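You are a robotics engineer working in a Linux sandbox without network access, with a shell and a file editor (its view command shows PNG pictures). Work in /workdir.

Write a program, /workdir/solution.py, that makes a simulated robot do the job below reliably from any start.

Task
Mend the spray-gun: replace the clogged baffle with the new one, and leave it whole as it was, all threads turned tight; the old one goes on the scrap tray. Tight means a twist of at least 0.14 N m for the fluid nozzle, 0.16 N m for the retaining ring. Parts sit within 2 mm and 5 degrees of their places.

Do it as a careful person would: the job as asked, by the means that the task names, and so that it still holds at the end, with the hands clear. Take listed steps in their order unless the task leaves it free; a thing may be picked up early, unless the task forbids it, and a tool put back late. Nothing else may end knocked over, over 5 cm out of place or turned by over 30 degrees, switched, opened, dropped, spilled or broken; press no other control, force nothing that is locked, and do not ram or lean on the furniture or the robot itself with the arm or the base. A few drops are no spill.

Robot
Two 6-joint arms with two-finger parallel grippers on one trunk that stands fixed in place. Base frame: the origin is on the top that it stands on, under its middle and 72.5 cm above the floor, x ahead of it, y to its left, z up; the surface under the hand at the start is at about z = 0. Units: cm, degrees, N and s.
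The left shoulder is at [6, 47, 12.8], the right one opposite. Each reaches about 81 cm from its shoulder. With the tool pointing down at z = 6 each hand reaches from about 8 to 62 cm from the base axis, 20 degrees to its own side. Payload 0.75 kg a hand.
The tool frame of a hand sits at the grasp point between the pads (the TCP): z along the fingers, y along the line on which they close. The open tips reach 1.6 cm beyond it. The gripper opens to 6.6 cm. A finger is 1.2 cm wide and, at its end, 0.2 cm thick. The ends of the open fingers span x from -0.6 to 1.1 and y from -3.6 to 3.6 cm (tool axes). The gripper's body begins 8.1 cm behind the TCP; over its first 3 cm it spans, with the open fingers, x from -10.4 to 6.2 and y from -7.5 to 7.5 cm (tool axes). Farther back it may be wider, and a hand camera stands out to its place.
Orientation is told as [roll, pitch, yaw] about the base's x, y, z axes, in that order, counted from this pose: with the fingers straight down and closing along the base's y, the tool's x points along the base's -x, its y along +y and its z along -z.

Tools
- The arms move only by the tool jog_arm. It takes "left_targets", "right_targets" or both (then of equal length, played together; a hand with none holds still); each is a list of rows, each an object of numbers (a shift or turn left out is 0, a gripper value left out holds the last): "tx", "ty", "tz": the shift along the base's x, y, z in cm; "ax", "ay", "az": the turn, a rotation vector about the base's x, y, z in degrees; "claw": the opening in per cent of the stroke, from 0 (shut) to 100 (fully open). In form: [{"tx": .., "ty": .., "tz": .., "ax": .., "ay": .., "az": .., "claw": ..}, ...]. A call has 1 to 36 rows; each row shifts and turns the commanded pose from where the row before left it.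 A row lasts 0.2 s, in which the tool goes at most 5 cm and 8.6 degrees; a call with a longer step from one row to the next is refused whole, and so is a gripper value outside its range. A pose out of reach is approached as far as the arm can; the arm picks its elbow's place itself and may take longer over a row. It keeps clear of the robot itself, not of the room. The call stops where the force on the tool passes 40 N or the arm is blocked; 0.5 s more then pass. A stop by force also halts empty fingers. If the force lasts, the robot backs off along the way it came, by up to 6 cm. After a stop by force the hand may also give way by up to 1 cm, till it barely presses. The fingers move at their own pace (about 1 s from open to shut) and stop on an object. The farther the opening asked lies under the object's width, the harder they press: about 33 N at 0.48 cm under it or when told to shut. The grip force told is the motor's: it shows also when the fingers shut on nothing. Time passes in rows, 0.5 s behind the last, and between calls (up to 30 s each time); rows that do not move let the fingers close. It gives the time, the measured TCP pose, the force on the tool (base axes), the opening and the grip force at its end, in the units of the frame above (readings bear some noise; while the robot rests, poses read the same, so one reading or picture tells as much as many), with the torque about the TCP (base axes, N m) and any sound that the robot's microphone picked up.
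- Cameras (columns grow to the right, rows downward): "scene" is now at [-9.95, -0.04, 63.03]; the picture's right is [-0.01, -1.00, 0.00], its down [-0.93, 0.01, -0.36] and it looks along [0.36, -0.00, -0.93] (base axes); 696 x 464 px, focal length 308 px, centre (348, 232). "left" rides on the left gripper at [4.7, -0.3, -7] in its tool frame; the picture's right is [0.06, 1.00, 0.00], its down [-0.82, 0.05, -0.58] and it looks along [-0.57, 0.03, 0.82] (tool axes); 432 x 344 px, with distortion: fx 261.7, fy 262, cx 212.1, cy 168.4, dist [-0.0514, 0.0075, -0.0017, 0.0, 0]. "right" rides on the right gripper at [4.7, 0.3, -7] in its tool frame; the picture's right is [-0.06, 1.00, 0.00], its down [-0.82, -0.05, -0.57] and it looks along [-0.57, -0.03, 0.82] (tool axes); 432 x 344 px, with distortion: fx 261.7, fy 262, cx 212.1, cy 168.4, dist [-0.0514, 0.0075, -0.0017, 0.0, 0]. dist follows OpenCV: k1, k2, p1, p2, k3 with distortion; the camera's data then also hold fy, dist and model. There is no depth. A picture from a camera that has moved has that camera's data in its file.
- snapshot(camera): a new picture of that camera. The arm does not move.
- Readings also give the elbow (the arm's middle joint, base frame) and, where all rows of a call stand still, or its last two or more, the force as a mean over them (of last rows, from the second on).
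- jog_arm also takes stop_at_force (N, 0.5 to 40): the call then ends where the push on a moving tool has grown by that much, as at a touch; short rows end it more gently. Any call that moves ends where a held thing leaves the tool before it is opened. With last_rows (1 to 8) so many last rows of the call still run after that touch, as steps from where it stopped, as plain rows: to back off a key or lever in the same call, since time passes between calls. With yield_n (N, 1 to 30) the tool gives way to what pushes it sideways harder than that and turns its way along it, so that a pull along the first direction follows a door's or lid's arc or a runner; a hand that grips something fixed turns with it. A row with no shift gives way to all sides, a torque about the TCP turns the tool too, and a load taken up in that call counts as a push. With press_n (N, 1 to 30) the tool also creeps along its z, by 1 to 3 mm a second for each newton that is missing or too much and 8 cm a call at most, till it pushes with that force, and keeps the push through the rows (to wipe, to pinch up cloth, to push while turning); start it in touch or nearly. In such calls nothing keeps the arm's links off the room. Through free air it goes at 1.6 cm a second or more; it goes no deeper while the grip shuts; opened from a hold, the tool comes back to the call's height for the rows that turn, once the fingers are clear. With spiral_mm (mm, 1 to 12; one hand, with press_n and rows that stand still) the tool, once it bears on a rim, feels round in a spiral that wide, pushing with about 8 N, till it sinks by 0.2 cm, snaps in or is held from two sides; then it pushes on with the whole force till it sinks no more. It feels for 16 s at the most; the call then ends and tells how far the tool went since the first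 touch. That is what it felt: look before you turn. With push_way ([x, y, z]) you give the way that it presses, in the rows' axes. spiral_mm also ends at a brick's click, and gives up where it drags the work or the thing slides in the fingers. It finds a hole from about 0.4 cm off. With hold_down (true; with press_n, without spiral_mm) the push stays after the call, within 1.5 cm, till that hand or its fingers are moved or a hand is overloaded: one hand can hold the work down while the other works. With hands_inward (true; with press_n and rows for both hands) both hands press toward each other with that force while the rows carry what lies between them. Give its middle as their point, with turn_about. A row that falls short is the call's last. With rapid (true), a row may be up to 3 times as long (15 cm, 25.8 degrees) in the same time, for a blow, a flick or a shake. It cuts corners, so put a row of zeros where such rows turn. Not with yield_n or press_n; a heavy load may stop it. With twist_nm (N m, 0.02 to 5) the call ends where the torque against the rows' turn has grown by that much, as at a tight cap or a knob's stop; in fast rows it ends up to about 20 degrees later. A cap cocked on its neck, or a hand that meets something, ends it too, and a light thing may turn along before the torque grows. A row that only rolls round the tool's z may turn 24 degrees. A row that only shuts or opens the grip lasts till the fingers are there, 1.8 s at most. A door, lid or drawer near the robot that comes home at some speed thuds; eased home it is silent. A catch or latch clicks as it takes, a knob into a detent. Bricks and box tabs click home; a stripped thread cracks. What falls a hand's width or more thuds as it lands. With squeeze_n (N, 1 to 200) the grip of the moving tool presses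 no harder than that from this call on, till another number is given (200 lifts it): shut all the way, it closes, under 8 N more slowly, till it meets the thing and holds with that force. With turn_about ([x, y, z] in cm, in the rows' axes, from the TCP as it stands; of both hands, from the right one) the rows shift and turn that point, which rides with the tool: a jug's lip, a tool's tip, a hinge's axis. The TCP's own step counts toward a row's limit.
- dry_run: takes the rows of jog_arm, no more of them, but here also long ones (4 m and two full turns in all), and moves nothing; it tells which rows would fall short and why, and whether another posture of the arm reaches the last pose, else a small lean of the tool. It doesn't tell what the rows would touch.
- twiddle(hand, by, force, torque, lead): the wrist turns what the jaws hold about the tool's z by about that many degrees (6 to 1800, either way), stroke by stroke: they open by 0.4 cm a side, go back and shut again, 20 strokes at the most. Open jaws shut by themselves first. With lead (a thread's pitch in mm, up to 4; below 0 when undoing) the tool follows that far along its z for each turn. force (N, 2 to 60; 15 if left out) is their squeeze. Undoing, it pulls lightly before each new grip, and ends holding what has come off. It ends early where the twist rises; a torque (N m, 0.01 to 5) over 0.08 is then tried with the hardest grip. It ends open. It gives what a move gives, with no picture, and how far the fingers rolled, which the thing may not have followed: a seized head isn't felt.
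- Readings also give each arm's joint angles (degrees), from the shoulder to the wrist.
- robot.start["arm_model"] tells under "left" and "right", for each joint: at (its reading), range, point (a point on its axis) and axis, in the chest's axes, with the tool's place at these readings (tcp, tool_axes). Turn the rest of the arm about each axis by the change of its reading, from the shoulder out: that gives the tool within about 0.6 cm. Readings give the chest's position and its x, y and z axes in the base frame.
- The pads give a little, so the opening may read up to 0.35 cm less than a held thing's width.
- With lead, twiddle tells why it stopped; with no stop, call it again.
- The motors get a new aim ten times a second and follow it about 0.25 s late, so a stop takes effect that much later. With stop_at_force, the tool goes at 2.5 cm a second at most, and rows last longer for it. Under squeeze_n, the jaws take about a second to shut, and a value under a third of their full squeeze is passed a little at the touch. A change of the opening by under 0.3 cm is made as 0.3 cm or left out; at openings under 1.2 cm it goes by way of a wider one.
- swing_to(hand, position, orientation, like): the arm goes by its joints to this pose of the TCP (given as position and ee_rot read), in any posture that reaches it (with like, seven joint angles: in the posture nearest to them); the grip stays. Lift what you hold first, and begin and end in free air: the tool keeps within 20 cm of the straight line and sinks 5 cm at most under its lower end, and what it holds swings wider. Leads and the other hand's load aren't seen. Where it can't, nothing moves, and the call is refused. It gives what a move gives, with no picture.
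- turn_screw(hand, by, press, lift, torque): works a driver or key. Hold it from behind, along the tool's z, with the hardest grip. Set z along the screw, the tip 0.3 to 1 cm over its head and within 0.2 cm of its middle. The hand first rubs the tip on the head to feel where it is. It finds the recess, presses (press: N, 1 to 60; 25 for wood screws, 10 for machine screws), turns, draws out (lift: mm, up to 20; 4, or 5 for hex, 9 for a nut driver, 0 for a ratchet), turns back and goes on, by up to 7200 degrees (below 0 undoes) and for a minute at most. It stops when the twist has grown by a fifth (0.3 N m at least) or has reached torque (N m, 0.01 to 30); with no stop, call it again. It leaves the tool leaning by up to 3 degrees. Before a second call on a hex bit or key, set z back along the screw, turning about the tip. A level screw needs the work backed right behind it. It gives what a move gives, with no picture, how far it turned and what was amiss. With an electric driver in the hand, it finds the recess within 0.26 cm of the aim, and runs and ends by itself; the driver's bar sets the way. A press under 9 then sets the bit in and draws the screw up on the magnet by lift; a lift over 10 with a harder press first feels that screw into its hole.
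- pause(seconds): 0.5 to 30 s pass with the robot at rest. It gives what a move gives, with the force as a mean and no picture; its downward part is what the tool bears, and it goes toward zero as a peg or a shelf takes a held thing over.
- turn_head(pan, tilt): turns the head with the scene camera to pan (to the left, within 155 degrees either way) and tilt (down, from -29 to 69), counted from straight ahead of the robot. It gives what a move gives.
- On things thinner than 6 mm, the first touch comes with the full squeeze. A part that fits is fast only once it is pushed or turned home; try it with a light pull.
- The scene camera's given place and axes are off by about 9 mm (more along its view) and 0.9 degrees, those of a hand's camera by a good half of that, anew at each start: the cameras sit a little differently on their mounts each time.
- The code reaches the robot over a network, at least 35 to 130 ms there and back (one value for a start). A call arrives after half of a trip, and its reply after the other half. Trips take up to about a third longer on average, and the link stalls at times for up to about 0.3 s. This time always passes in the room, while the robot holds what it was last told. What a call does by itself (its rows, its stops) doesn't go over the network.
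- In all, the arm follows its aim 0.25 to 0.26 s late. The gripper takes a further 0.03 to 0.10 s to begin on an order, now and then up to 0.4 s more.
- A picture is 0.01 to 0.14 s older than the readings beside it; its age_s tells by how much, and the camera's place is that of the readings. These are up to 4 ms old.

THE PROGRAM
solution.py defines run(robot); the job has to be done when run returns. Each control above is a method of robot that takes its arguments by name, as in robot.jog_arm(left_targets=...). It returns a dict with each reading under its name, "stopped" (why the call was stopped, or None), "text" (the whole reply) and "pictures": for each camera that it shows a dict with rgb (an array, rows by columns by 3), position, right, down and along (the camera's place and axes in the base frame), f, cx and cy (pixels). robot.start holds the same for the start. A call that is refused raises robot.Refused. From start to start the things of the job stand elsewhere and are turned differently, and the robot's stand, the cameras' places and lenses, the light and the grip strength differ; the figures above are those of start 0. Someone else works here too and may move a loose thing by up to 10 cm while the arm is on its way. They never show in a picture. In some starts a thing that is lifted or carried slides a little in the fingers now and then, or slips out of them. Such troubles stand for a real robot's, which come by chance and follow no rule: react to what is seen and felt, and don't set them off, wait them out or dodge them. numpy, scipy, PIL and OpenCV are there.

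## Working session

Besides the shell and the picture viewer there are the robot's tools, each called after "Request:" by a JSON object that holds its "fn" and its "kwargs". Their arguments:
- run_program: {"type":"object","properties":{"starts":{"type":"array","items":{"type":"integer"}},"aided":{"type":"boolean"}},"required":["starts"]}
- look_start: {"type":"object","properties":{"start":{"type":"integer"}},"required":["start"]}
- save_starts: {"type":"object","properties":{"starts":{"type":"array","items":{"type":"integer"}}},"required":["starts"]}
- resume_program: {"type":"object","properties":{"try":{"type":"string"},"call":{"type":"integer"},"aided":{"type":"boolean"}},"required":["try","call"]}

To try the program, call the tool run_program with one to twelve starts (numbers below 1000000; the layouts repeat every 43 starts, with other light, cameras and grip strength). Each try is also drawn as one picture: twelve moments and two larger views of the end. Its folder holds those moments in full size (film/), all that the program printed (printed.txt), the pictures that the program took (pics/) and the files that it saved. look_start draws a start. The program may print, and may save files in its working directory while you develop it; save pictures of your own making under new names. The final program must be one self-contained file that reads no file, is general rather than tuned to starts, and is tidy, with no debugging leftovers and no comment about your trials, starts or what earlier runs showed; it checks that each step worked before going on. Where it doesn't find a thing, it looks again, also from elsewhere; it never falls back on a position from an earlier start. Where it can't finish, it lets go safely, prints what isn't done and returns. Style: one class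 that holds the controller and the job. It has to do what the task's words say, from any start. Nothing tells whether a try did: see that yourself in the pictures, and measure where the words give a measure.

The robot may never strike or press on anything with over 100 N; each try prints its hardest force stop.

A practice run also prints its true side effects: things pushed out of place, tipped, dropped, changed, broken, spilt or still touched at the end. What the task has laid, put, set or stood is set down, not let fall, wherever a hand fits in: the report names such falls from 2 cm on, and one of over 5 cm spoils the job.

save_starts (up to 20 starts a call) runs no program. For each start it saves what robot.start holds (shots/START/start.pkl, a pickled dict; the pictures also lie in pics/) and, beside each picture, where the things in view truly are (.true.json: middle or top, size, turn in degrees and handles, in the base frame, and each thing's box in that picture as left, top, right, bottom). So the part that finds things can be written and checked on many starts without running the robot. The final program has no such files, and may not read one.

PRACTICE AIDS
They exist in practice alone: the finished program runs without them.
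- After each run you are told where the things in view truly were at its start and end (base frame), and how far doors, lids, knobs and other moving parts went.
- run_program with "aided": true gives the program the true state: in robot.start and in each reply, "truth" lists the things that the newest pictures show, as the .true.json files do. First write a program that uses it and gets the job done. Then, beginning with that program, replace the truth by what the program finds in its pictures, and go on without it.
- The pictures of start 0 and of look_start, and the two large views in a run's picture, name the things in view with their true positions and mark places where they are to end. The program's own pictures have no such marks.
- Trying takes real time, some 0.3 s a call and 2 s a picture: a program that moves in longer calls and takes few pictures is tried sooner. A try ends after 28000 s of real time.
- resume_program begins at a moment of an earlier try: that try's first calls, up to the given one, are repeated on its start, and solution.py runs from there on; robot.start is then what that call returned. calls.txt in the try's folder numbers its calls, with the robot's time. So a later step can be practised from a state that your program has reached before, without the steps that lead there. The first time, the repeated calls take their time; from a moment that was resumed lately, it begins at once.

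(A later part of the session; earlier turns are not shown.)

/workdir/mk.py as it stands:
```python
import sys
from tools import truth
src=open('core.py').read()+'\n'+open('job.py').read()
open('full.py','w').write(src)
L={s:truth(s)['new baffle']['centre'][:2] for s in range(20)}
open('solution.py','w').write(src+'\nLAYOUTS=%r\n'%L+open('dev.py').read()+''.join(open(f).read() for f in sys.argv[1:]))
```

View /workdir/tmp/a.png

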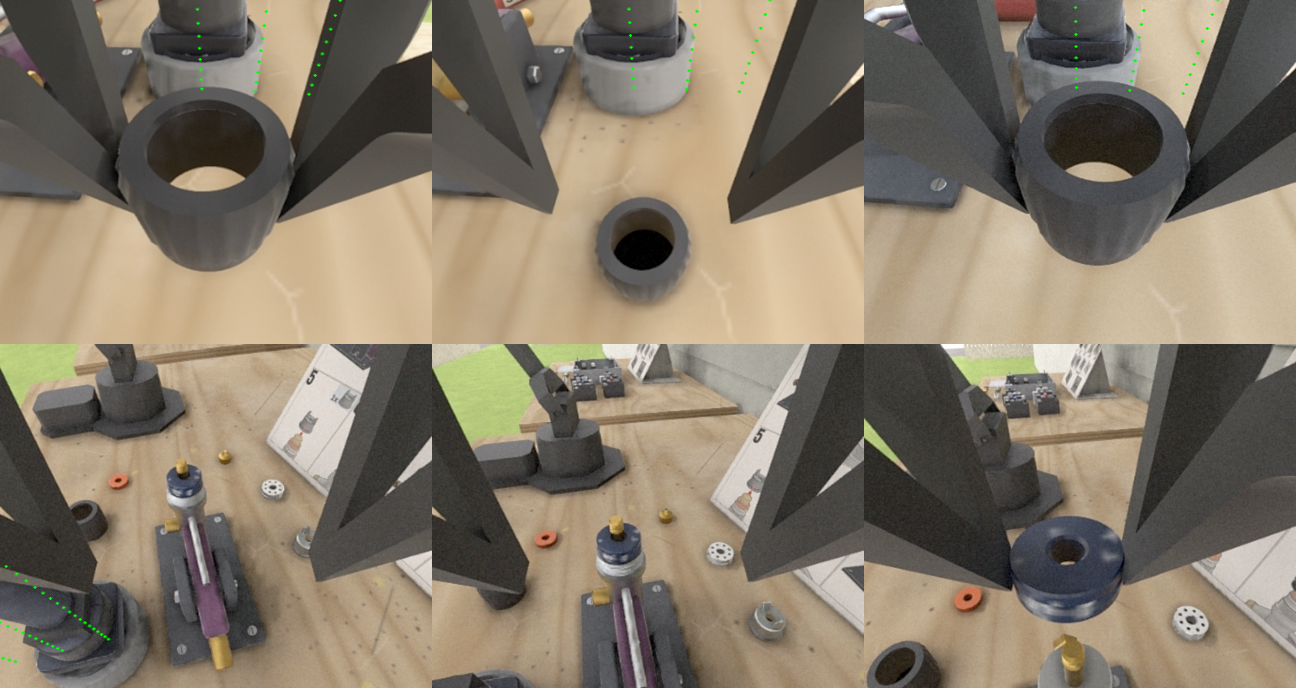

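```bash
cd /workdir; wc -l core.py job.py dev.py x1.py dtools.py mk.py; cat core.py
```

```text
  493 core.py
  492 job.py
   66 dev.py
   49 x1.py
   28 dtools.py
    6 mk.py
 1134 total
from types import SimpleNamespace as Record

import cv2
import numpy as np
from numpy.linalg import inv, norm, solve
from scipy.spatial.transform import Rotation

DOWN = np.diag([-1.0, 1.0, -1.0])
JOINTS = [0, 1, 3, 4, 5, 6]
STROKE = 6.6
TIP = 1.6
PLAY = np.array([0.12, 1.0, 0.2, 0.15, 0.25, 0.15])
SCATTER = np.array([0.06, 0.15, 0.1, 0.1, 0.1, 0.15])
SLACK = np.array([0.15, 0.15, 0.2, 0.5, 0.5, 0.5])
JITTER = np.array([0.02, 0.02, 0.02, 0.08, 0.08, 0.08])

# Pictures are balanced on the wooden top and split into lightness, redness and yellowness.
WOOD = np.float32([0.78, 0.64, 0.49])
OPPONENT = np.float32([[1 / 3, 2, 0], [1 / 3, -2, 2], [1 / 3, 0, -2]])

# How these three change on leaving a solid across its outline.
ANY = (0, 0, 0)
LIGHT = (-1, 0, 0)
DARK = (1, 0, 0)
GREY = (0.7, 0.5, 0.5)
WHITE = (-0.6, 0.55, 0.6)
BRASS = (-0.3, -0.2, -0.93)
SHINY = (-0.7, 0, -0.7)
RED = (0, -1, 0)

# seat, entry: the height of a part's foot when it is home, and where it first meets the gun.
# grasp: the height of the TCP over that foot. colour: lightness, and redness and yellowness for each lightness.
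PARTS = {
    "retaining ring": Record(width=4.75, height=3.9, seat=10.8, entry=15.0, grasp=2.5, colour=(0.48, 0.08, 0.03),
                             pitch=0.2, tight=0.16),
    "air cap": Record(width=3.06, height=3.0, seat=13.8, entry=15.3, grasp=2.45, colour=(0.65, 0.04, 0.04), pitch=0),
    "fluid nozzle": Record(width=2.16, height=2.1, seat=13.8, entry=14.7, grasp=1.95, colour=(0.7, 0.33, 0.65),
                           pitch=0.13, tight=0.14),
    "seal ring": Record(width=3.1, height=0.8, seat=13.0, entry=14.7, grasp=1.82, colour=(0.67, 0.92, 0.46), pitch=0),
    "clogged baffle": Record(width=3.4, height=1.2, seat=11.8, entry=14.7, grasp=1.9, colour=(0.48, -0.1, -0.3), pitch=0),
    "new baffle": Record(width=3.4, height=1.2, seat=11.8, entry=14.7, grasp=1.9, colour=(0.9, 0.05, 0.04), pitch=0),
}
RING, CAP, NOZZLE, SEAL, OLD, NEW = PARTS
TABLE = np.stack(np.meshgrid(np.arange(-15, 62, 0.25), np.arange(-50, 55, 0.25), [0.0], indexing="ij"), -1)[:, :, 0]
OVERHEAD = 21.5


class SprayGunJob:
    @staticmethod
    def rigid(x=(0, 0, 0), turn=(0, 0, 0)):
        T = np.eye(4)
        T[:3, :3] = cv2.Rodrigues(np.radians(np.array(turn, float)))[0]
        T[:3, 3] = x
        return T

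    def step(self, x):
        return self.rigid(x[:3], x[3:])

    @staticmethod
    def unstep(T):
        return np.r_[T[:3, 3], Rotation.from_matrix(T[:3, :3]).as_rotvec(degrees=True)]

    @staticmethod
    def frame(R, x):
        U, _, V = np.linalg.svd(R)
        T = np.eye(4)
        T[:3, :3], T[:3, 3] = U @ V, x
        return T

    @staticmethod
    def apply(T, X):
        return X @ T[:3, :3].T + T[:3, 3]

    def gap_between(self, A, B):
        """Shift and turn, in fixed axes, that lead from pose A to pose B."""
        turn = Rotation.from_matrix(B[:3, :3] @ A[:3, :3].T).as_rotvec(degrees=True)
        return np.r_[B[:3, 3] - A[:3, 3], turn]

    def moved(self, T, x):
        out = self.rigid(turn=x[3:]) @ T
        out[:3, 3] = T[:3, 3] + x[:3]
        return out

    def upright(self, x, yaw, lean=0):
        return self.rigid(x, (0, 0, yaw)) @ self.rigid(turn=(0, -lean, 0)) @ self.frame(DOWN, (0, 0, 0))

    # shapes
    @staticmethod
    def lathe(*circles, at=(0, 0), n=40):
        a = np.arange(n) * 2 * np.pi / n
        return np.vstack([np.c_[at[0] + r * np.cos(a), at[1] + r * np.sin(a), np.full(n, z)] for r, z in circles])

    @staticmethod
    def box(xs, ys, zs):
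        return np.array([(x, y, z) for x in xs for y in ys for z in zs], float)

    @staticmethod
    def rod(a, b, r, n=20, phase=0):
        a, b = np.array(a, float), np.array(b, float)
        side = np.cross(b - a, (0, 0, 1)) / norm((b - a)[:2])
        t = np.arange(n) * 2 * np.pi / n + phase
        rim = r * (np.outer(np.cos(t), side) + np.outer(np.sin(t), np.cross(side, b - a) / norm(b - a)))
        return np.vstack([a + rim, b + rim])

    def shape(self, name):
        """A part as convex solids, each with the look of its outline against the table."""
        lathe = self.lathe
        if name == RING:
            return [(lathe((2.28, 0), (2.37, 0.9), (2.37, 3.14), (2.16, 3.87)), GREY), (lathe((1.53, 3.9)), ANY)]
        if name == CAP:
            horns = [(self.box((-0.43, 0.43), (0.98 * s, 1.31 * s), (2, 3)), ANY) for s in (-1, 1)]
            return [(lathe((1.74, 0), (1.74, 0.38)), ANY), (lathe((1.55, 0.4), (1.55, 1.95)), ANY),
                    (lathe((0.5, 2.1)), ANY)] + horns
        if name == NOZZLE:
            return [(lathe((1.09, 0), (1.09, 1.03)), BRASS), (lathe((1.12, 1.03)), SHINY),
                    (lathe((0.605, 1.29), (0.12, 2.12)), ANY), (lathe((0.12, 2.12), n=12), DARK)]
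        if name == SEAL:
            return [(lathe((1.56, 0), (1.56, 0.77)), RED), (lathe((0.53, 0.73)), ANY)]
        if name == OLD:
            return [(lathe((1.7, 0), (1.7, 1.19)), GREY), (lathe((0.55, 1.15)), ANY)]
        holes = [(lathe((0.16, 1.2), at=at, n=12), DARK) for at in lathe((1.2, 0), n=8)]
        return [(lathe((1.71, 0), (1.71, 1.2)), WHITE), (lathe((1.71, 1.2)), LIGHT), (lathe((0.52, 1.2)), DARK)] + holes

    def gun(self):
        """The gun with the parts that are on it. What has been put back loosely only hides what is behind it."""
        lathe, box, rod, on = self.lathe, self.box, self.rod, self.fitted
        solids = [(box((-5.03, 5.03), (-13.56, 4.51), (0, 0.63)), GREY)]
        solids += [(lathe((0.525, 0.82), at=(x, y), n=12), LIGHT) for x in (-3.84, 3.84) for y in (3.21, -12.31)]
        solids += [(box((-3, 3), (-9.9, -4), (0.8, 7)), None), (box((-3.8, 3.8), (-7.6, -6.2), (1, 2.6)), None),
                   (rod((0, -13.17, 3.16), (0, -15.38, 2.73), 0.77), BRASS),
                   (rod((0, -1.6, 6.5), (0, -12.8, 3.9), 1.7, 4, np.pi / 4), None),
                   (rod((-1.7, 0, 5.9), (-3, 0, 5.9), 0.76), BRASS), (lathe((1.1, 1.4), (1.65, 3.5), (1.65, 9)), None),
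                   (rod((0, 3.61, 6.83), (0, 4.57, 6.24), 0.97, 6), BRASS),
                   (rod((0, 1.5, 8.44), (0, 3.5, 6.88), 0.757), LIGHT), (lathe((2.05, 9.6), (2.05, 10.7)), None)]
        if RING in on:
            solids += [(lathe((2.25, 10.8), (2.27, 13.9), (2.15, 14.75)), DARK)]
        else:
            top = 13.8 if SEAL in on else 13.0 if on else 11.8
            solids += [(lathe((2.055, 10.73), (1.89, 11.8)), LIGHT)]
            solids += [(lathe((1.71, 11.8), (1.71, 13)), ANY if OLD in on else None)] * bool(on)
            solids += [(lathe((1.56, 13), (1.56, 13.8)), RED if OLD in on else None)] * (SEAL in on)
            if NOZZLE in on:
                solids += [(lathe((1.08, 13.8), (1.08, 14.9)), ANY), (lathe((0.6, 15.1), (0.1, 15.9)), None)]
            else:
                solids += [(lathe((0.495, top), (0.495, 14.7)), (-0.3, 0.8, -0.5) if SEAL in on else BRASS)]
            solids += [(lathe((1.78, 13.8), (1.78, 14.2)), None)] * (CAP in on)
        if CAP in on:
            solids += [(lathe((1.53, 14.6), (1.53, 15.9)), None), (lathe((1.534, 15.9)), LIGHT), (lathe((0.48, 15.97)), DARK)]
            solids += [(box((-0.43, 0.43), (0.9 * s, 1.35 * s), (15.9, 16.8)), None) for s in (-1, 1)]
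        return solids

    def placed(self, T, solids):
        return [(self.apply(T, X), edge) for X, edge in solids]

    @staticmethod
    def fingers(gap, whole=True):
        tip = [(-0.05, 0, TIP), (0.93, 0, TIP), (0.93, 0.19, TIP), (1.55, 1.49, -1.4), (-1.47, 0.4, -2.4)]
        root = [(-2.9, 0.8, -6.4), (2.3, 4, -2.5), (2.3, 0.8, -5), (-2.6, 4, -5)]
        X = np.array(tip + root * whole) + (0, gap / 2, 0)
        return [X, X * (1, -1, 1)]

    # arms
    def __init__(self, robot):
        self.robot, self.now = robot, robot.start
        self.random = np.random.default_rng(0)
        self.world = np.eye(4)
        self.gun_place, self.scene_error = np.eye(4), np.eye(4)
        self.fitted, self.lying = [OLD, SEAL, NOZZLE, CAP, RING], {}
        self.tray, self.leaflet = None, None
        self.left, self.right = self.new_arm("left"), self.new_arm("right")

    def new_arm(self, name):
        model, chest = self.now["arm_model"][name], np.array(self.now["chest position"])
        axes = np.array(model["axis"])[JOINTS]
        arm = Record(name=name, at=np.array(model["at"])[JOINTS], points=np.array(model["point"])[JOINTS] + chest,
                     axes=axes / norm(axes, axis=1)[:, None], limits=np.array(model["range"])[JOINTS],
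                     tcp=self.frame(np.array(model["tool_axes"]).T, model["tcp"] + chest),
                     lag=np.r_[np.zeros(12), PLAY], side=np.ones(6), held=None, hold=np.eye(4),
                     hand=1 if name == "left" else -1,
                     lag_cov=np.diag(np.r_[0.5, 0.5, 0.5, 0.1, 0.1, 0.1, 0.1, 0.5, 0.3, 0.1, 0.2, 0.1, 0.15 * PLAY] ** 2),
                     seen_at=np.zeros(3), cal=np.zeros(18),
                     cov=np.diag(np.r_[1, 1, 1, 2.5, 2.5, 3.5, 1.5, 1.5, 0.2, 0.3, 0.3, 2, SLACK] ** 2))
        roll, pitch, yaw = 5 * np.round(np.array(self.now[name + "_ee_rot"]) / 5)
        arm.command = self.upright(self.now[name + "_position"], yaw, -pitch)
        arm.given_mount = inv(self.reading(arm)) @ self.camera_pose(self.now["pictures"][name])
        arm.mount = arm.given_mount
        return arm

    def reading(self, arm):
        turn = Rotation.from_euler("xyz", self.now[arm.name + "_ee_rot"], degrees=True).as_matrix()
        return self.frame(turn @ DOWN, self.now[arm.name + "_position"])

    def opening(self, arm):
        return self.now[arm.name + "_finger_gap"]

    def forward(self, arm, q):
        T, axes, points = np.eye(4), [], []
        for axis, point, angle in zip(arm.axes, arm.points, q - arm.at):
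            axes.append(T[:3, :3] @ axis)
            points.append(self.apply(T, point))
            turn = self.rigid(turn=axis * angle)
            turn[:3, 3] = point - turn[:3, :3] @ point
            T = T @ turn
        T, axes = T @ arm.tcp, np.array(axes)
        return T, np.r_[np.radians(np.cross(axes, T[:3, 3] - points)).T, axes.T], points

    def inverse(self, arm, T, q):
        for _ in range(40):
            now, J, _ = self.forward(arm, q)
            error = self.gap_between(now, T)
            if norm(error) < 1e-3:
                return q
            change = solve(J.T @ J + 1e-5 * np.eye(6), J.T @ error)
            q = q + change / max(1, np.abs(change).max() / 20)
        return None

    def joints(self, arm, T=None):
        q = np.array(self.now[arm.name + "_joint angles"])[JOINTS]
        return self.inverse(arm, self.reading(arm) if T is None else T, q)

    def tool(self, arm, q=None, cal=None):
        """True pose of the tool in the gun's frame."""
        q, cal = self.joints(arm) if q is None else q, arm.cal if cal is None else cal
        return self.moved(self.step(cal[6:12]) @ self.world @ self.forward(arm, q + cal[:6])[0], cal[12:])

    def joints_for(self, arm, poses):
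        """Joint angles that lead from where the arm is through these true poses, or None."""
        path = [self.joints(arm) + arm.cal[:6]]
        for T in poses:
            path.append(self.inverse(arm, inv(self.step(arm.cal[6:12]) @ self.world) @ self.moved(T, -arm.cal[12:]), path[-1]))
            if path[-1] is None:
                return None
        path = np.array(path[1:]) - arm.cal[:6]
        spare = np.minimum(path - arm.limits[:, 0], arm.limits[:, 1] - path)
        return path if spare.min() > 1 and spare[:, 2].min() > 16 else None

    def call(self, name, **arguments):
        reply = getattr(self.robot, name)(**arguments)
        if "left_position" in reply:
            self.now = reply
        return reply

    def forget_lag(self, arm):
        arm.command, arm.lag[:6] = self.reading(arm), 0
        arm.lag_cov[:6], arm.lag_cov[:, :6] = 0, 0
        arm.lag_cov[:6, :6] = np.eye(6) * 0.3 ** 2

    def send(self, arm, poses, gap=None, **options):
        rows = []
        for T in poses:
            d = self.gap_between(arm.command, T)
            n = int(max(1, np.ceil(norm(d[:3]) / 4.9), np.ceil(norm(d[3:]) / 8.5)))
            rows += [dict(zip(("tx", "ty", "tz", "ax", "ay", "az"), (d / n).tolist())) for _ in range(n)]
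            arm.command = T
        if gap is not None:
            rows[0]["claw"] = float(np.clip(100 * gap / STROKE, 0, 100))
        for i in range(0, len(rows), 36):
            reply = self.call("jog_arm", **{arm.name + "_targets": rows[i:i + 36]}, **options)
            if reply["stopped"]:
                self.forget_lag(arm)
                break
        return reply["stopped"]

    def lag_terms(self, arm, q, side):
        """How the joints' lag depends on: a shift and a turn of the command, their sag, and their friction."""
        T, J, _ = self.forward(arm, q)
        back = inv(J)
        return np.c_[back[:, :3], back[:, 3:] @ T[:3, :3], np.eye(6), np.diag(side)]

    def drive(self, arm, path, gap=None, free=True, slack=False, **options):
        """Runs through joint angles, leading each joint by its lag, which free moves teach."""
        start = turned_at = self.joints(arm)
        idle = np.abs(np.array(path) - start).max(axis=0) < 0.03
        effort = np.where(idle, 0.5, 1) * (1, not slack, not slack, 1, 1, 1)
        before, poses = self.reading(arm), []
        for q in path:
            going = np.abs(q - turned_at) >= 0.03
            arm.side, turned_at = np.where(going, np.sign(q - turned_at), arm.side), np.where(going, q, turned_at)
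            H = self.lag_terms(arm, q, arm.side * effort)
            poses.append(self.forward(arm, q + H @ arm.lag)[0])
        stopped = self.send(arm, poses, gap, **options)
        d = self.gap_between(before, self.reading(arm))
        far = min(1, norm(d[:3]) / 30 + norm(d[3:]) / 300)
        arm.lag_cov += np.diag(np.repeat([0.03 ** 2 + 0.3 ** 2 * far, 1e-4, 1e-4 + 0.2 ** 2 * far, 0], (3, 3, 6, 6)))
        if stopped and not options.keys() & {"stop_at_force", "twist_nm"}:
            raise RuntimeError("the arm was stopped: %s" % stopped)
        if free and not stopped:
            now = self.joints(arm)
            stuck = (effort < 1) | ((np.abs(now - start) < 0.06) & (arm.side * (q - now) < 0))
            noise = np.diag((0.14 + 2 * PLAY * stuck) ** 2)
            gain = arm.lag_cov @ H.T @ inv(H @ arm.lag_cov @ H.T + noise)
            arm.lag = arm.lag + gain @ (q - now)
            arm.lag_cov -= gain @ H @ arm.lag_cov
        return stopped

    def follow(self, arm, poses, gap=None, **options):
        path = self.joints_for(arm, poses)
        if path is None:
            raise RuntimeError("a place is out of reach")
        return self.drive(arm, path, gap, **options)

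    @staticmethod
    def yaw_of(T, middle=0):
        return (np.degrees(np.arctan2(-T[0, 1], T[1, 1])) - middle + 180) % 360 - 180 + middle

    def route(self, arm, goals, pace=3.0):
        """Straight lines from the tool through the goals, easing into each; the wrist turns within its range."""
        poses = [self.tool(arm)]
        for B in goals:
            A = poses[-1]
            swing = self.yaw_of(B, -65 * arm.hand) - self.yaw_of(A, -65 * arm.hand)
            d = self.gap_between(self.moved(A, np.r_[0, 0, 0, 0, 0, swing]), B)
            d[3:] = self.rigid(turn=(0, 0, -swing))[:3, :3] @ d[3:]
            n = int(max(1, np.ceil(norm(d[:3]) / pace), np.ceil(np.hypot(norm(d[3:]), swing) / 7)))
            share = np.linspace(0, 1, n + 1 + (n > 2))[1:]
            for s in 0.6 * share + 0.4 * np.sin(share * np.pi / 2):
                poses.append(self.moved(self.moved(A, d * s), np.r_[0, 0, 0, 0, 0, swing * s]))
        return poses[1:]

    def go(self, arm, *goals, pace=3.0, gap=None, **options):
        return self.follow(arm, self.route(arm, goals, pace), gap, **options)

    def trim(self, arm, goal, across=0.04, height=0.08, tilt=0.5):
        """Settles at a pose with the joints that serve best; each one that is moved brings its own scatter."""
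        scale = np.array([across, across, height, tilt, tilt, 1.2])
        for _ in range(12):
            q = self.joints(arm)
            miss = self.gap_between(self.tool(arm, q), goal) / scale
            if np.abs(miss).max() < 1:
                return True
            J = np.kron(np.eye(2), self.world[:3, :3]) @ self.forward(arm, q)[1] / scale[:, None]
            options = []
            for used in np.array(list(np.ndindex(*[2] * 6))[1:], bool):
                change = np.zeros(6)
                change[used] = np.linalg.lstsq(J[:, used], miss, rcond=None)[0]
                scatter = SCATTER * used * np.where(change * arm.side < 0, 1.3, 1)
                options.append((norm(miss - J @ change) ** 2 + 0.6 * norm(J * scatter) ** 2, change))
            self.drive(arm, [q + min(options, key=lambda o: o[0])[1]])
        return False

    def grip(self, arm, gap, **options):
        self.send(arm, [arm.command], gap, **options)
        return self.opening(arm)

    # seeing
    def camera_pose(self, picture):
        return self.frame(np.array([picture[k] for k in ("right", "down", "along")]).T, picture["position"])

    @staticmethod
    def balanced(rgb):
        pixels = rgb[::3, ::3].reshape(-1, 3).astype(np.float32)
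        warm = pixels[(pixels[:, 0] > 1.12 * pixels[:, 2]) & (pixels[:, 1] > 60)]
        image = np.sqrt(rgb * (WOOD / np.median(warm if len(warm) > 200 else pixels + 1, axis=0))) @ OPPONENT
        return np.dstack([cv2.GaussianBlur(image[..., i], (0, 0), blur) for i, blur in enumerate((0.6, 0.9, 0.9))])

    def view(self, picture):
        rgb = picture["rgb"]
        return Record(rgb=rgb, image=self.balanced(rgb),
                      focal=np.array([picture["f"], picture.get("fy", picture["f"])]),
                      centre=np.array([picture["cx"], picture["cy"]]), dist=picture.get("dist", np.zeros(5)),
                      given=self.camera_pose(picture), size=np.array(rgb.shape[1::-1]),
                      blocked=np.zeros(rgb.shape[:2], np.uint8))

    def look(self, arm):
        view = self.view(self.call("snapshot", camera=arm.name)["pictures"][arm.name])
        view.q = self.joints(arm, view.given @ inv(arm.given_mount))
        view.pose = self.tool(arm, view.q) @ arm.mount
        self.block(view, [self.apply(inv(arm.mount), X) for X in self.fingers(self.opening(arm))])
        return view

    @staticmethod
    def project(view, X):
        p = X[..., :2] / np.maximum(X[..., 2:], 0.3)
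        x, y = p[..., 0], p[..., 1]
        k1, k2, p1, p2, k3 = view.dist
        r = np.minimum(x * x + y * y, 2)
        gain = 1 + r * (k1 + r * (k2 + r * k3))
        bent = np.stack([x * gain + 2 * p1 * x * y + p2 * (r + 2 * x * x),
                         y * gain + 2 * p2 * x * y + p1 * (r + 2 * y * y)], -1)
        return bent * view.focal + view.centre

    def cover(self, view, mask, X, margin=4):
        """Paints a convex solid, given in the camera's frame, and tells the corners of its outline."""
        uv = np.clip(self.project(view, X), -3000, 3000).astype(np.float32)
        rim = cv2.convexHull(uv, returnPoints=False).ravel()
        polygon = np.round(uv[rim]).astype(np.int32)
        cv2.fillConvexPoly(mask, polygon, 1)
        cv2.polylines(mask, [polygon], True, 1, margin)
        return np.r_[rim, rim[0]], uv

    def block(self, view, solids, margin=5):
        for X in solids:
            self.cover(view, view.blocked, X, margin)

    def outline(self, view, solids, pose, spacing=4.0, blocked=True):
        """Visible points on the rims of convex solids, which are listed from back to front."""
        covered = view.blocked * np.uint8(blocked)
        found = [np.zeros((0, 9))]
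        for X, edge in solids[::-1]:
            hidden = covered.copy()
            rim, uv = self.cover(view, covered, self.apply(pose, X))
            along = np.r_[0, np.cumsum(norm(np.diff(uv[rim], axis=0), axis=1) + 1e-6)]
            if edge is not None:
                n = max(8, int(along[-1] / spacing))
                s = (np.arange(n) + 0.5) * along[-1] / n
                k = np.searchsorted(along, s) - 1
                A, B = X[rim[k]], X[rim[k + 1]]
                P = A + (B - A) * ((s - along[k]) / (along[k + 1] - along[k]))[:, None]
                at = np.round(self.project(view, self.apply(pose, P))).astype(int)
                keep = np.all((at > 3) & (at < view.size - 4), axis=1)
                keep[keep] = hidden[at[keep, 1], at[keep, 0]] == 0
                found.append(np.c_[P, (B - A) / norm(B - A, axis=1)[:, None], np.tile(edge, (n, 1))][keep])
        return np.vstack(found)

    def normals(self, view, marks, pose):
        X = self.apply(pose, marks[:, :3])
        uv = self.project(view, X)
        tangent = self.project(view, X + 0.01 * marks[:, 3:6] @ pose[:3, :3].T) - uv
        tangent /= norm(tangent, axis=1)[:, None] + 1e-12
        return X, uv, tangent, tangent[:, ::-1] * (1, -1)

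    def edges(self, view, marks, pose, reach):
        """For each outline point: its normal in the picture, the way to the best edge, and that edge's strength."""
        X, uv, tangent, normal = self.normals(view, marks, pose)
        s = np.arange(-reach - 1, reach + 1.01, 0.5)
        rays = uv[:, None] + s[:, None] * normal[:, None]
        profile = sum(cv2.remap(view.image, (rays + o * tangent[:, None]).astype(np.float32), None, cv2.INTER_LINEAR,
                                borderMode=cv2.BORDER_REPLICATE) for o in (-1, 0, 1)) / 3
        slope, colour = profile[:, 2:] - profile[:, :-2], marks[:, None, 6:].astype(np.float32)
        e = np.where(colour.any(axis=2), (slope * colour).sum(axis=2), norm(slope, axis=2))
        before, here, after, s = e[:, :-2], e[:, 1:-1], e[:, 2:], s[2:-2]
        merit = (here > before) * (here >= after) * np.minimum(here, 0.08 + 0.3 * here) * np.exp(-(s / reach) ** 2)
        best = np.arange(len(X)), merit.argmax(axis=1)
        a, b, c = before[best], here[best], after[best]
        strength = b * (merit[best] > 0)
        offset = s[best[1]] + np.clip(0.25 * (a - c) / np.minimum(a - 2 * b + c, -1e-9), -0.25, 0.25)
        return X, normal, offset, strength

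    def align(self, view, marks, pose, x, prior, reaches):
        for reach in reaches:
            T = pose @ self.step(x)
            X, normal, offset, strength = self.edges(view, marks, T, reach)
            g = np.c_[normal, -(normal * X[:, :2]).sum(axis=1) / X[:, 2]] * (view.focal[0] / X[:, 2:]) @ pose[:3, :3]
            J = np.c_[g, np.radians(np.cross((X - T[:3, 3]) @ pose[:3, :3], g))]
            trust, change = np.clip(strength / 0.04 - 0.2, 0, 1), np.zeros(6)
            for _ in range(4):
                w = trust / (1 + ((offset - J @ change) / max(0.5, reach / 4)) ** 2)
                information = J.T @ (w[:, None] * J)
                change = solve(information + prior, J.T @ (w * offset) - prior @ x)
            x = x + change
        hits = trust * np.exp(-(offset - J @ change) ** 2)
        return x, hits.sum() / max(len(hits), 20), information

    def guesses(self, view, solids, pose, cov, count):
        """Draws many corrections of a pose and keeps those that lay most of the outline on edges."""
        marks = self.outline(view, solids, pose, 7, blocked=False)
        if len(marks) < 8:
            return []
        _, uv, _, normal = self.normals(view, marks, pose)
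        flow = np.array([self.normals(view, marks, pose @ self.step(0.01 * e))[1] - uv for e in np.eye(6)]) / 0.01
        draws = 1.3 * self.random.normal(size=(250, 200, 6)) @ np.linalg.cholesky(cov).T
        slopes = np.array([cv2.Sobel(view.image, -1, *way, scale=1 / 8) for way in ((1, 0), (0, 1))])
        slopes[:, view.blocked > 0] = 0
        total = np.zeros(draws.shape[:2])
        for i, colour in enumerate(marks[:, 6:].astype(np.float32)):
            at = (uv[i] + draws @ flow[:, i]).astype(np.float32)
            low = np.clip(at.min(axis=(0, 1)) - 3, 0, view.size - 8).astype(int)
            high = np.clip(at.max(axis=(0, 1)) + 4, low + 8, view.size).astype(int)
            slope = np.tensordot(normal[i].astype(np.float32), slopes[:, low[1]:high[1], low[0]:high[0]], 1)
            strength = slope @ colour if colour.any() else norm(slope, axis=2)
            strength = cv2.dilate(np.clip(strength / 0.05 - 0.25, 0, 1), np.ones((4, 4)))
            total += cv2.remap(strength, at - np.float32(low), None, cv2.INTER_LINEAR)
        best = draws.reshape(-1, 6)[np.argsort(-total.ravel())[:400]]
        shifts, kept = np.tensordot(best, flow, 1), []
        while len(best) and len(kept) < count:
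            kept.append(best[0])
            apart = norm(shifts - shifts[0], axis=2).mean(axis=1) > 2.5
            best, shifts = best[apart], shifts[apart]
        return kept

    def fit(self, view, solids, pose, cov, count=5):
        """Refines a pose in the camera's frame; gives the correction, the share of edges met and the information."""
        prior, results = inv(cov), [(np.zeros(6), 0, np.zeros((6, 6)))]
        for x in [np.zeros(6)] + self.guesses(view, solids, pose, cov, count):
            for spacing, reaches in ((6, (3, 3) if x.any() else (6, 4)), (3, (3, 2, 2, 2))):
                marks = self.outline(view, solids, pose @ self.step(x), spacing)
                if len(marks) < 8:
                    break
                x, score, information = self.align(view, marks, pose, x, prior, reaches)
            else:
                results.append((x, score, information))
        return max(results, key=lambda r: r[1] - 0.003 * r[0] @ prior @ r[0])
```

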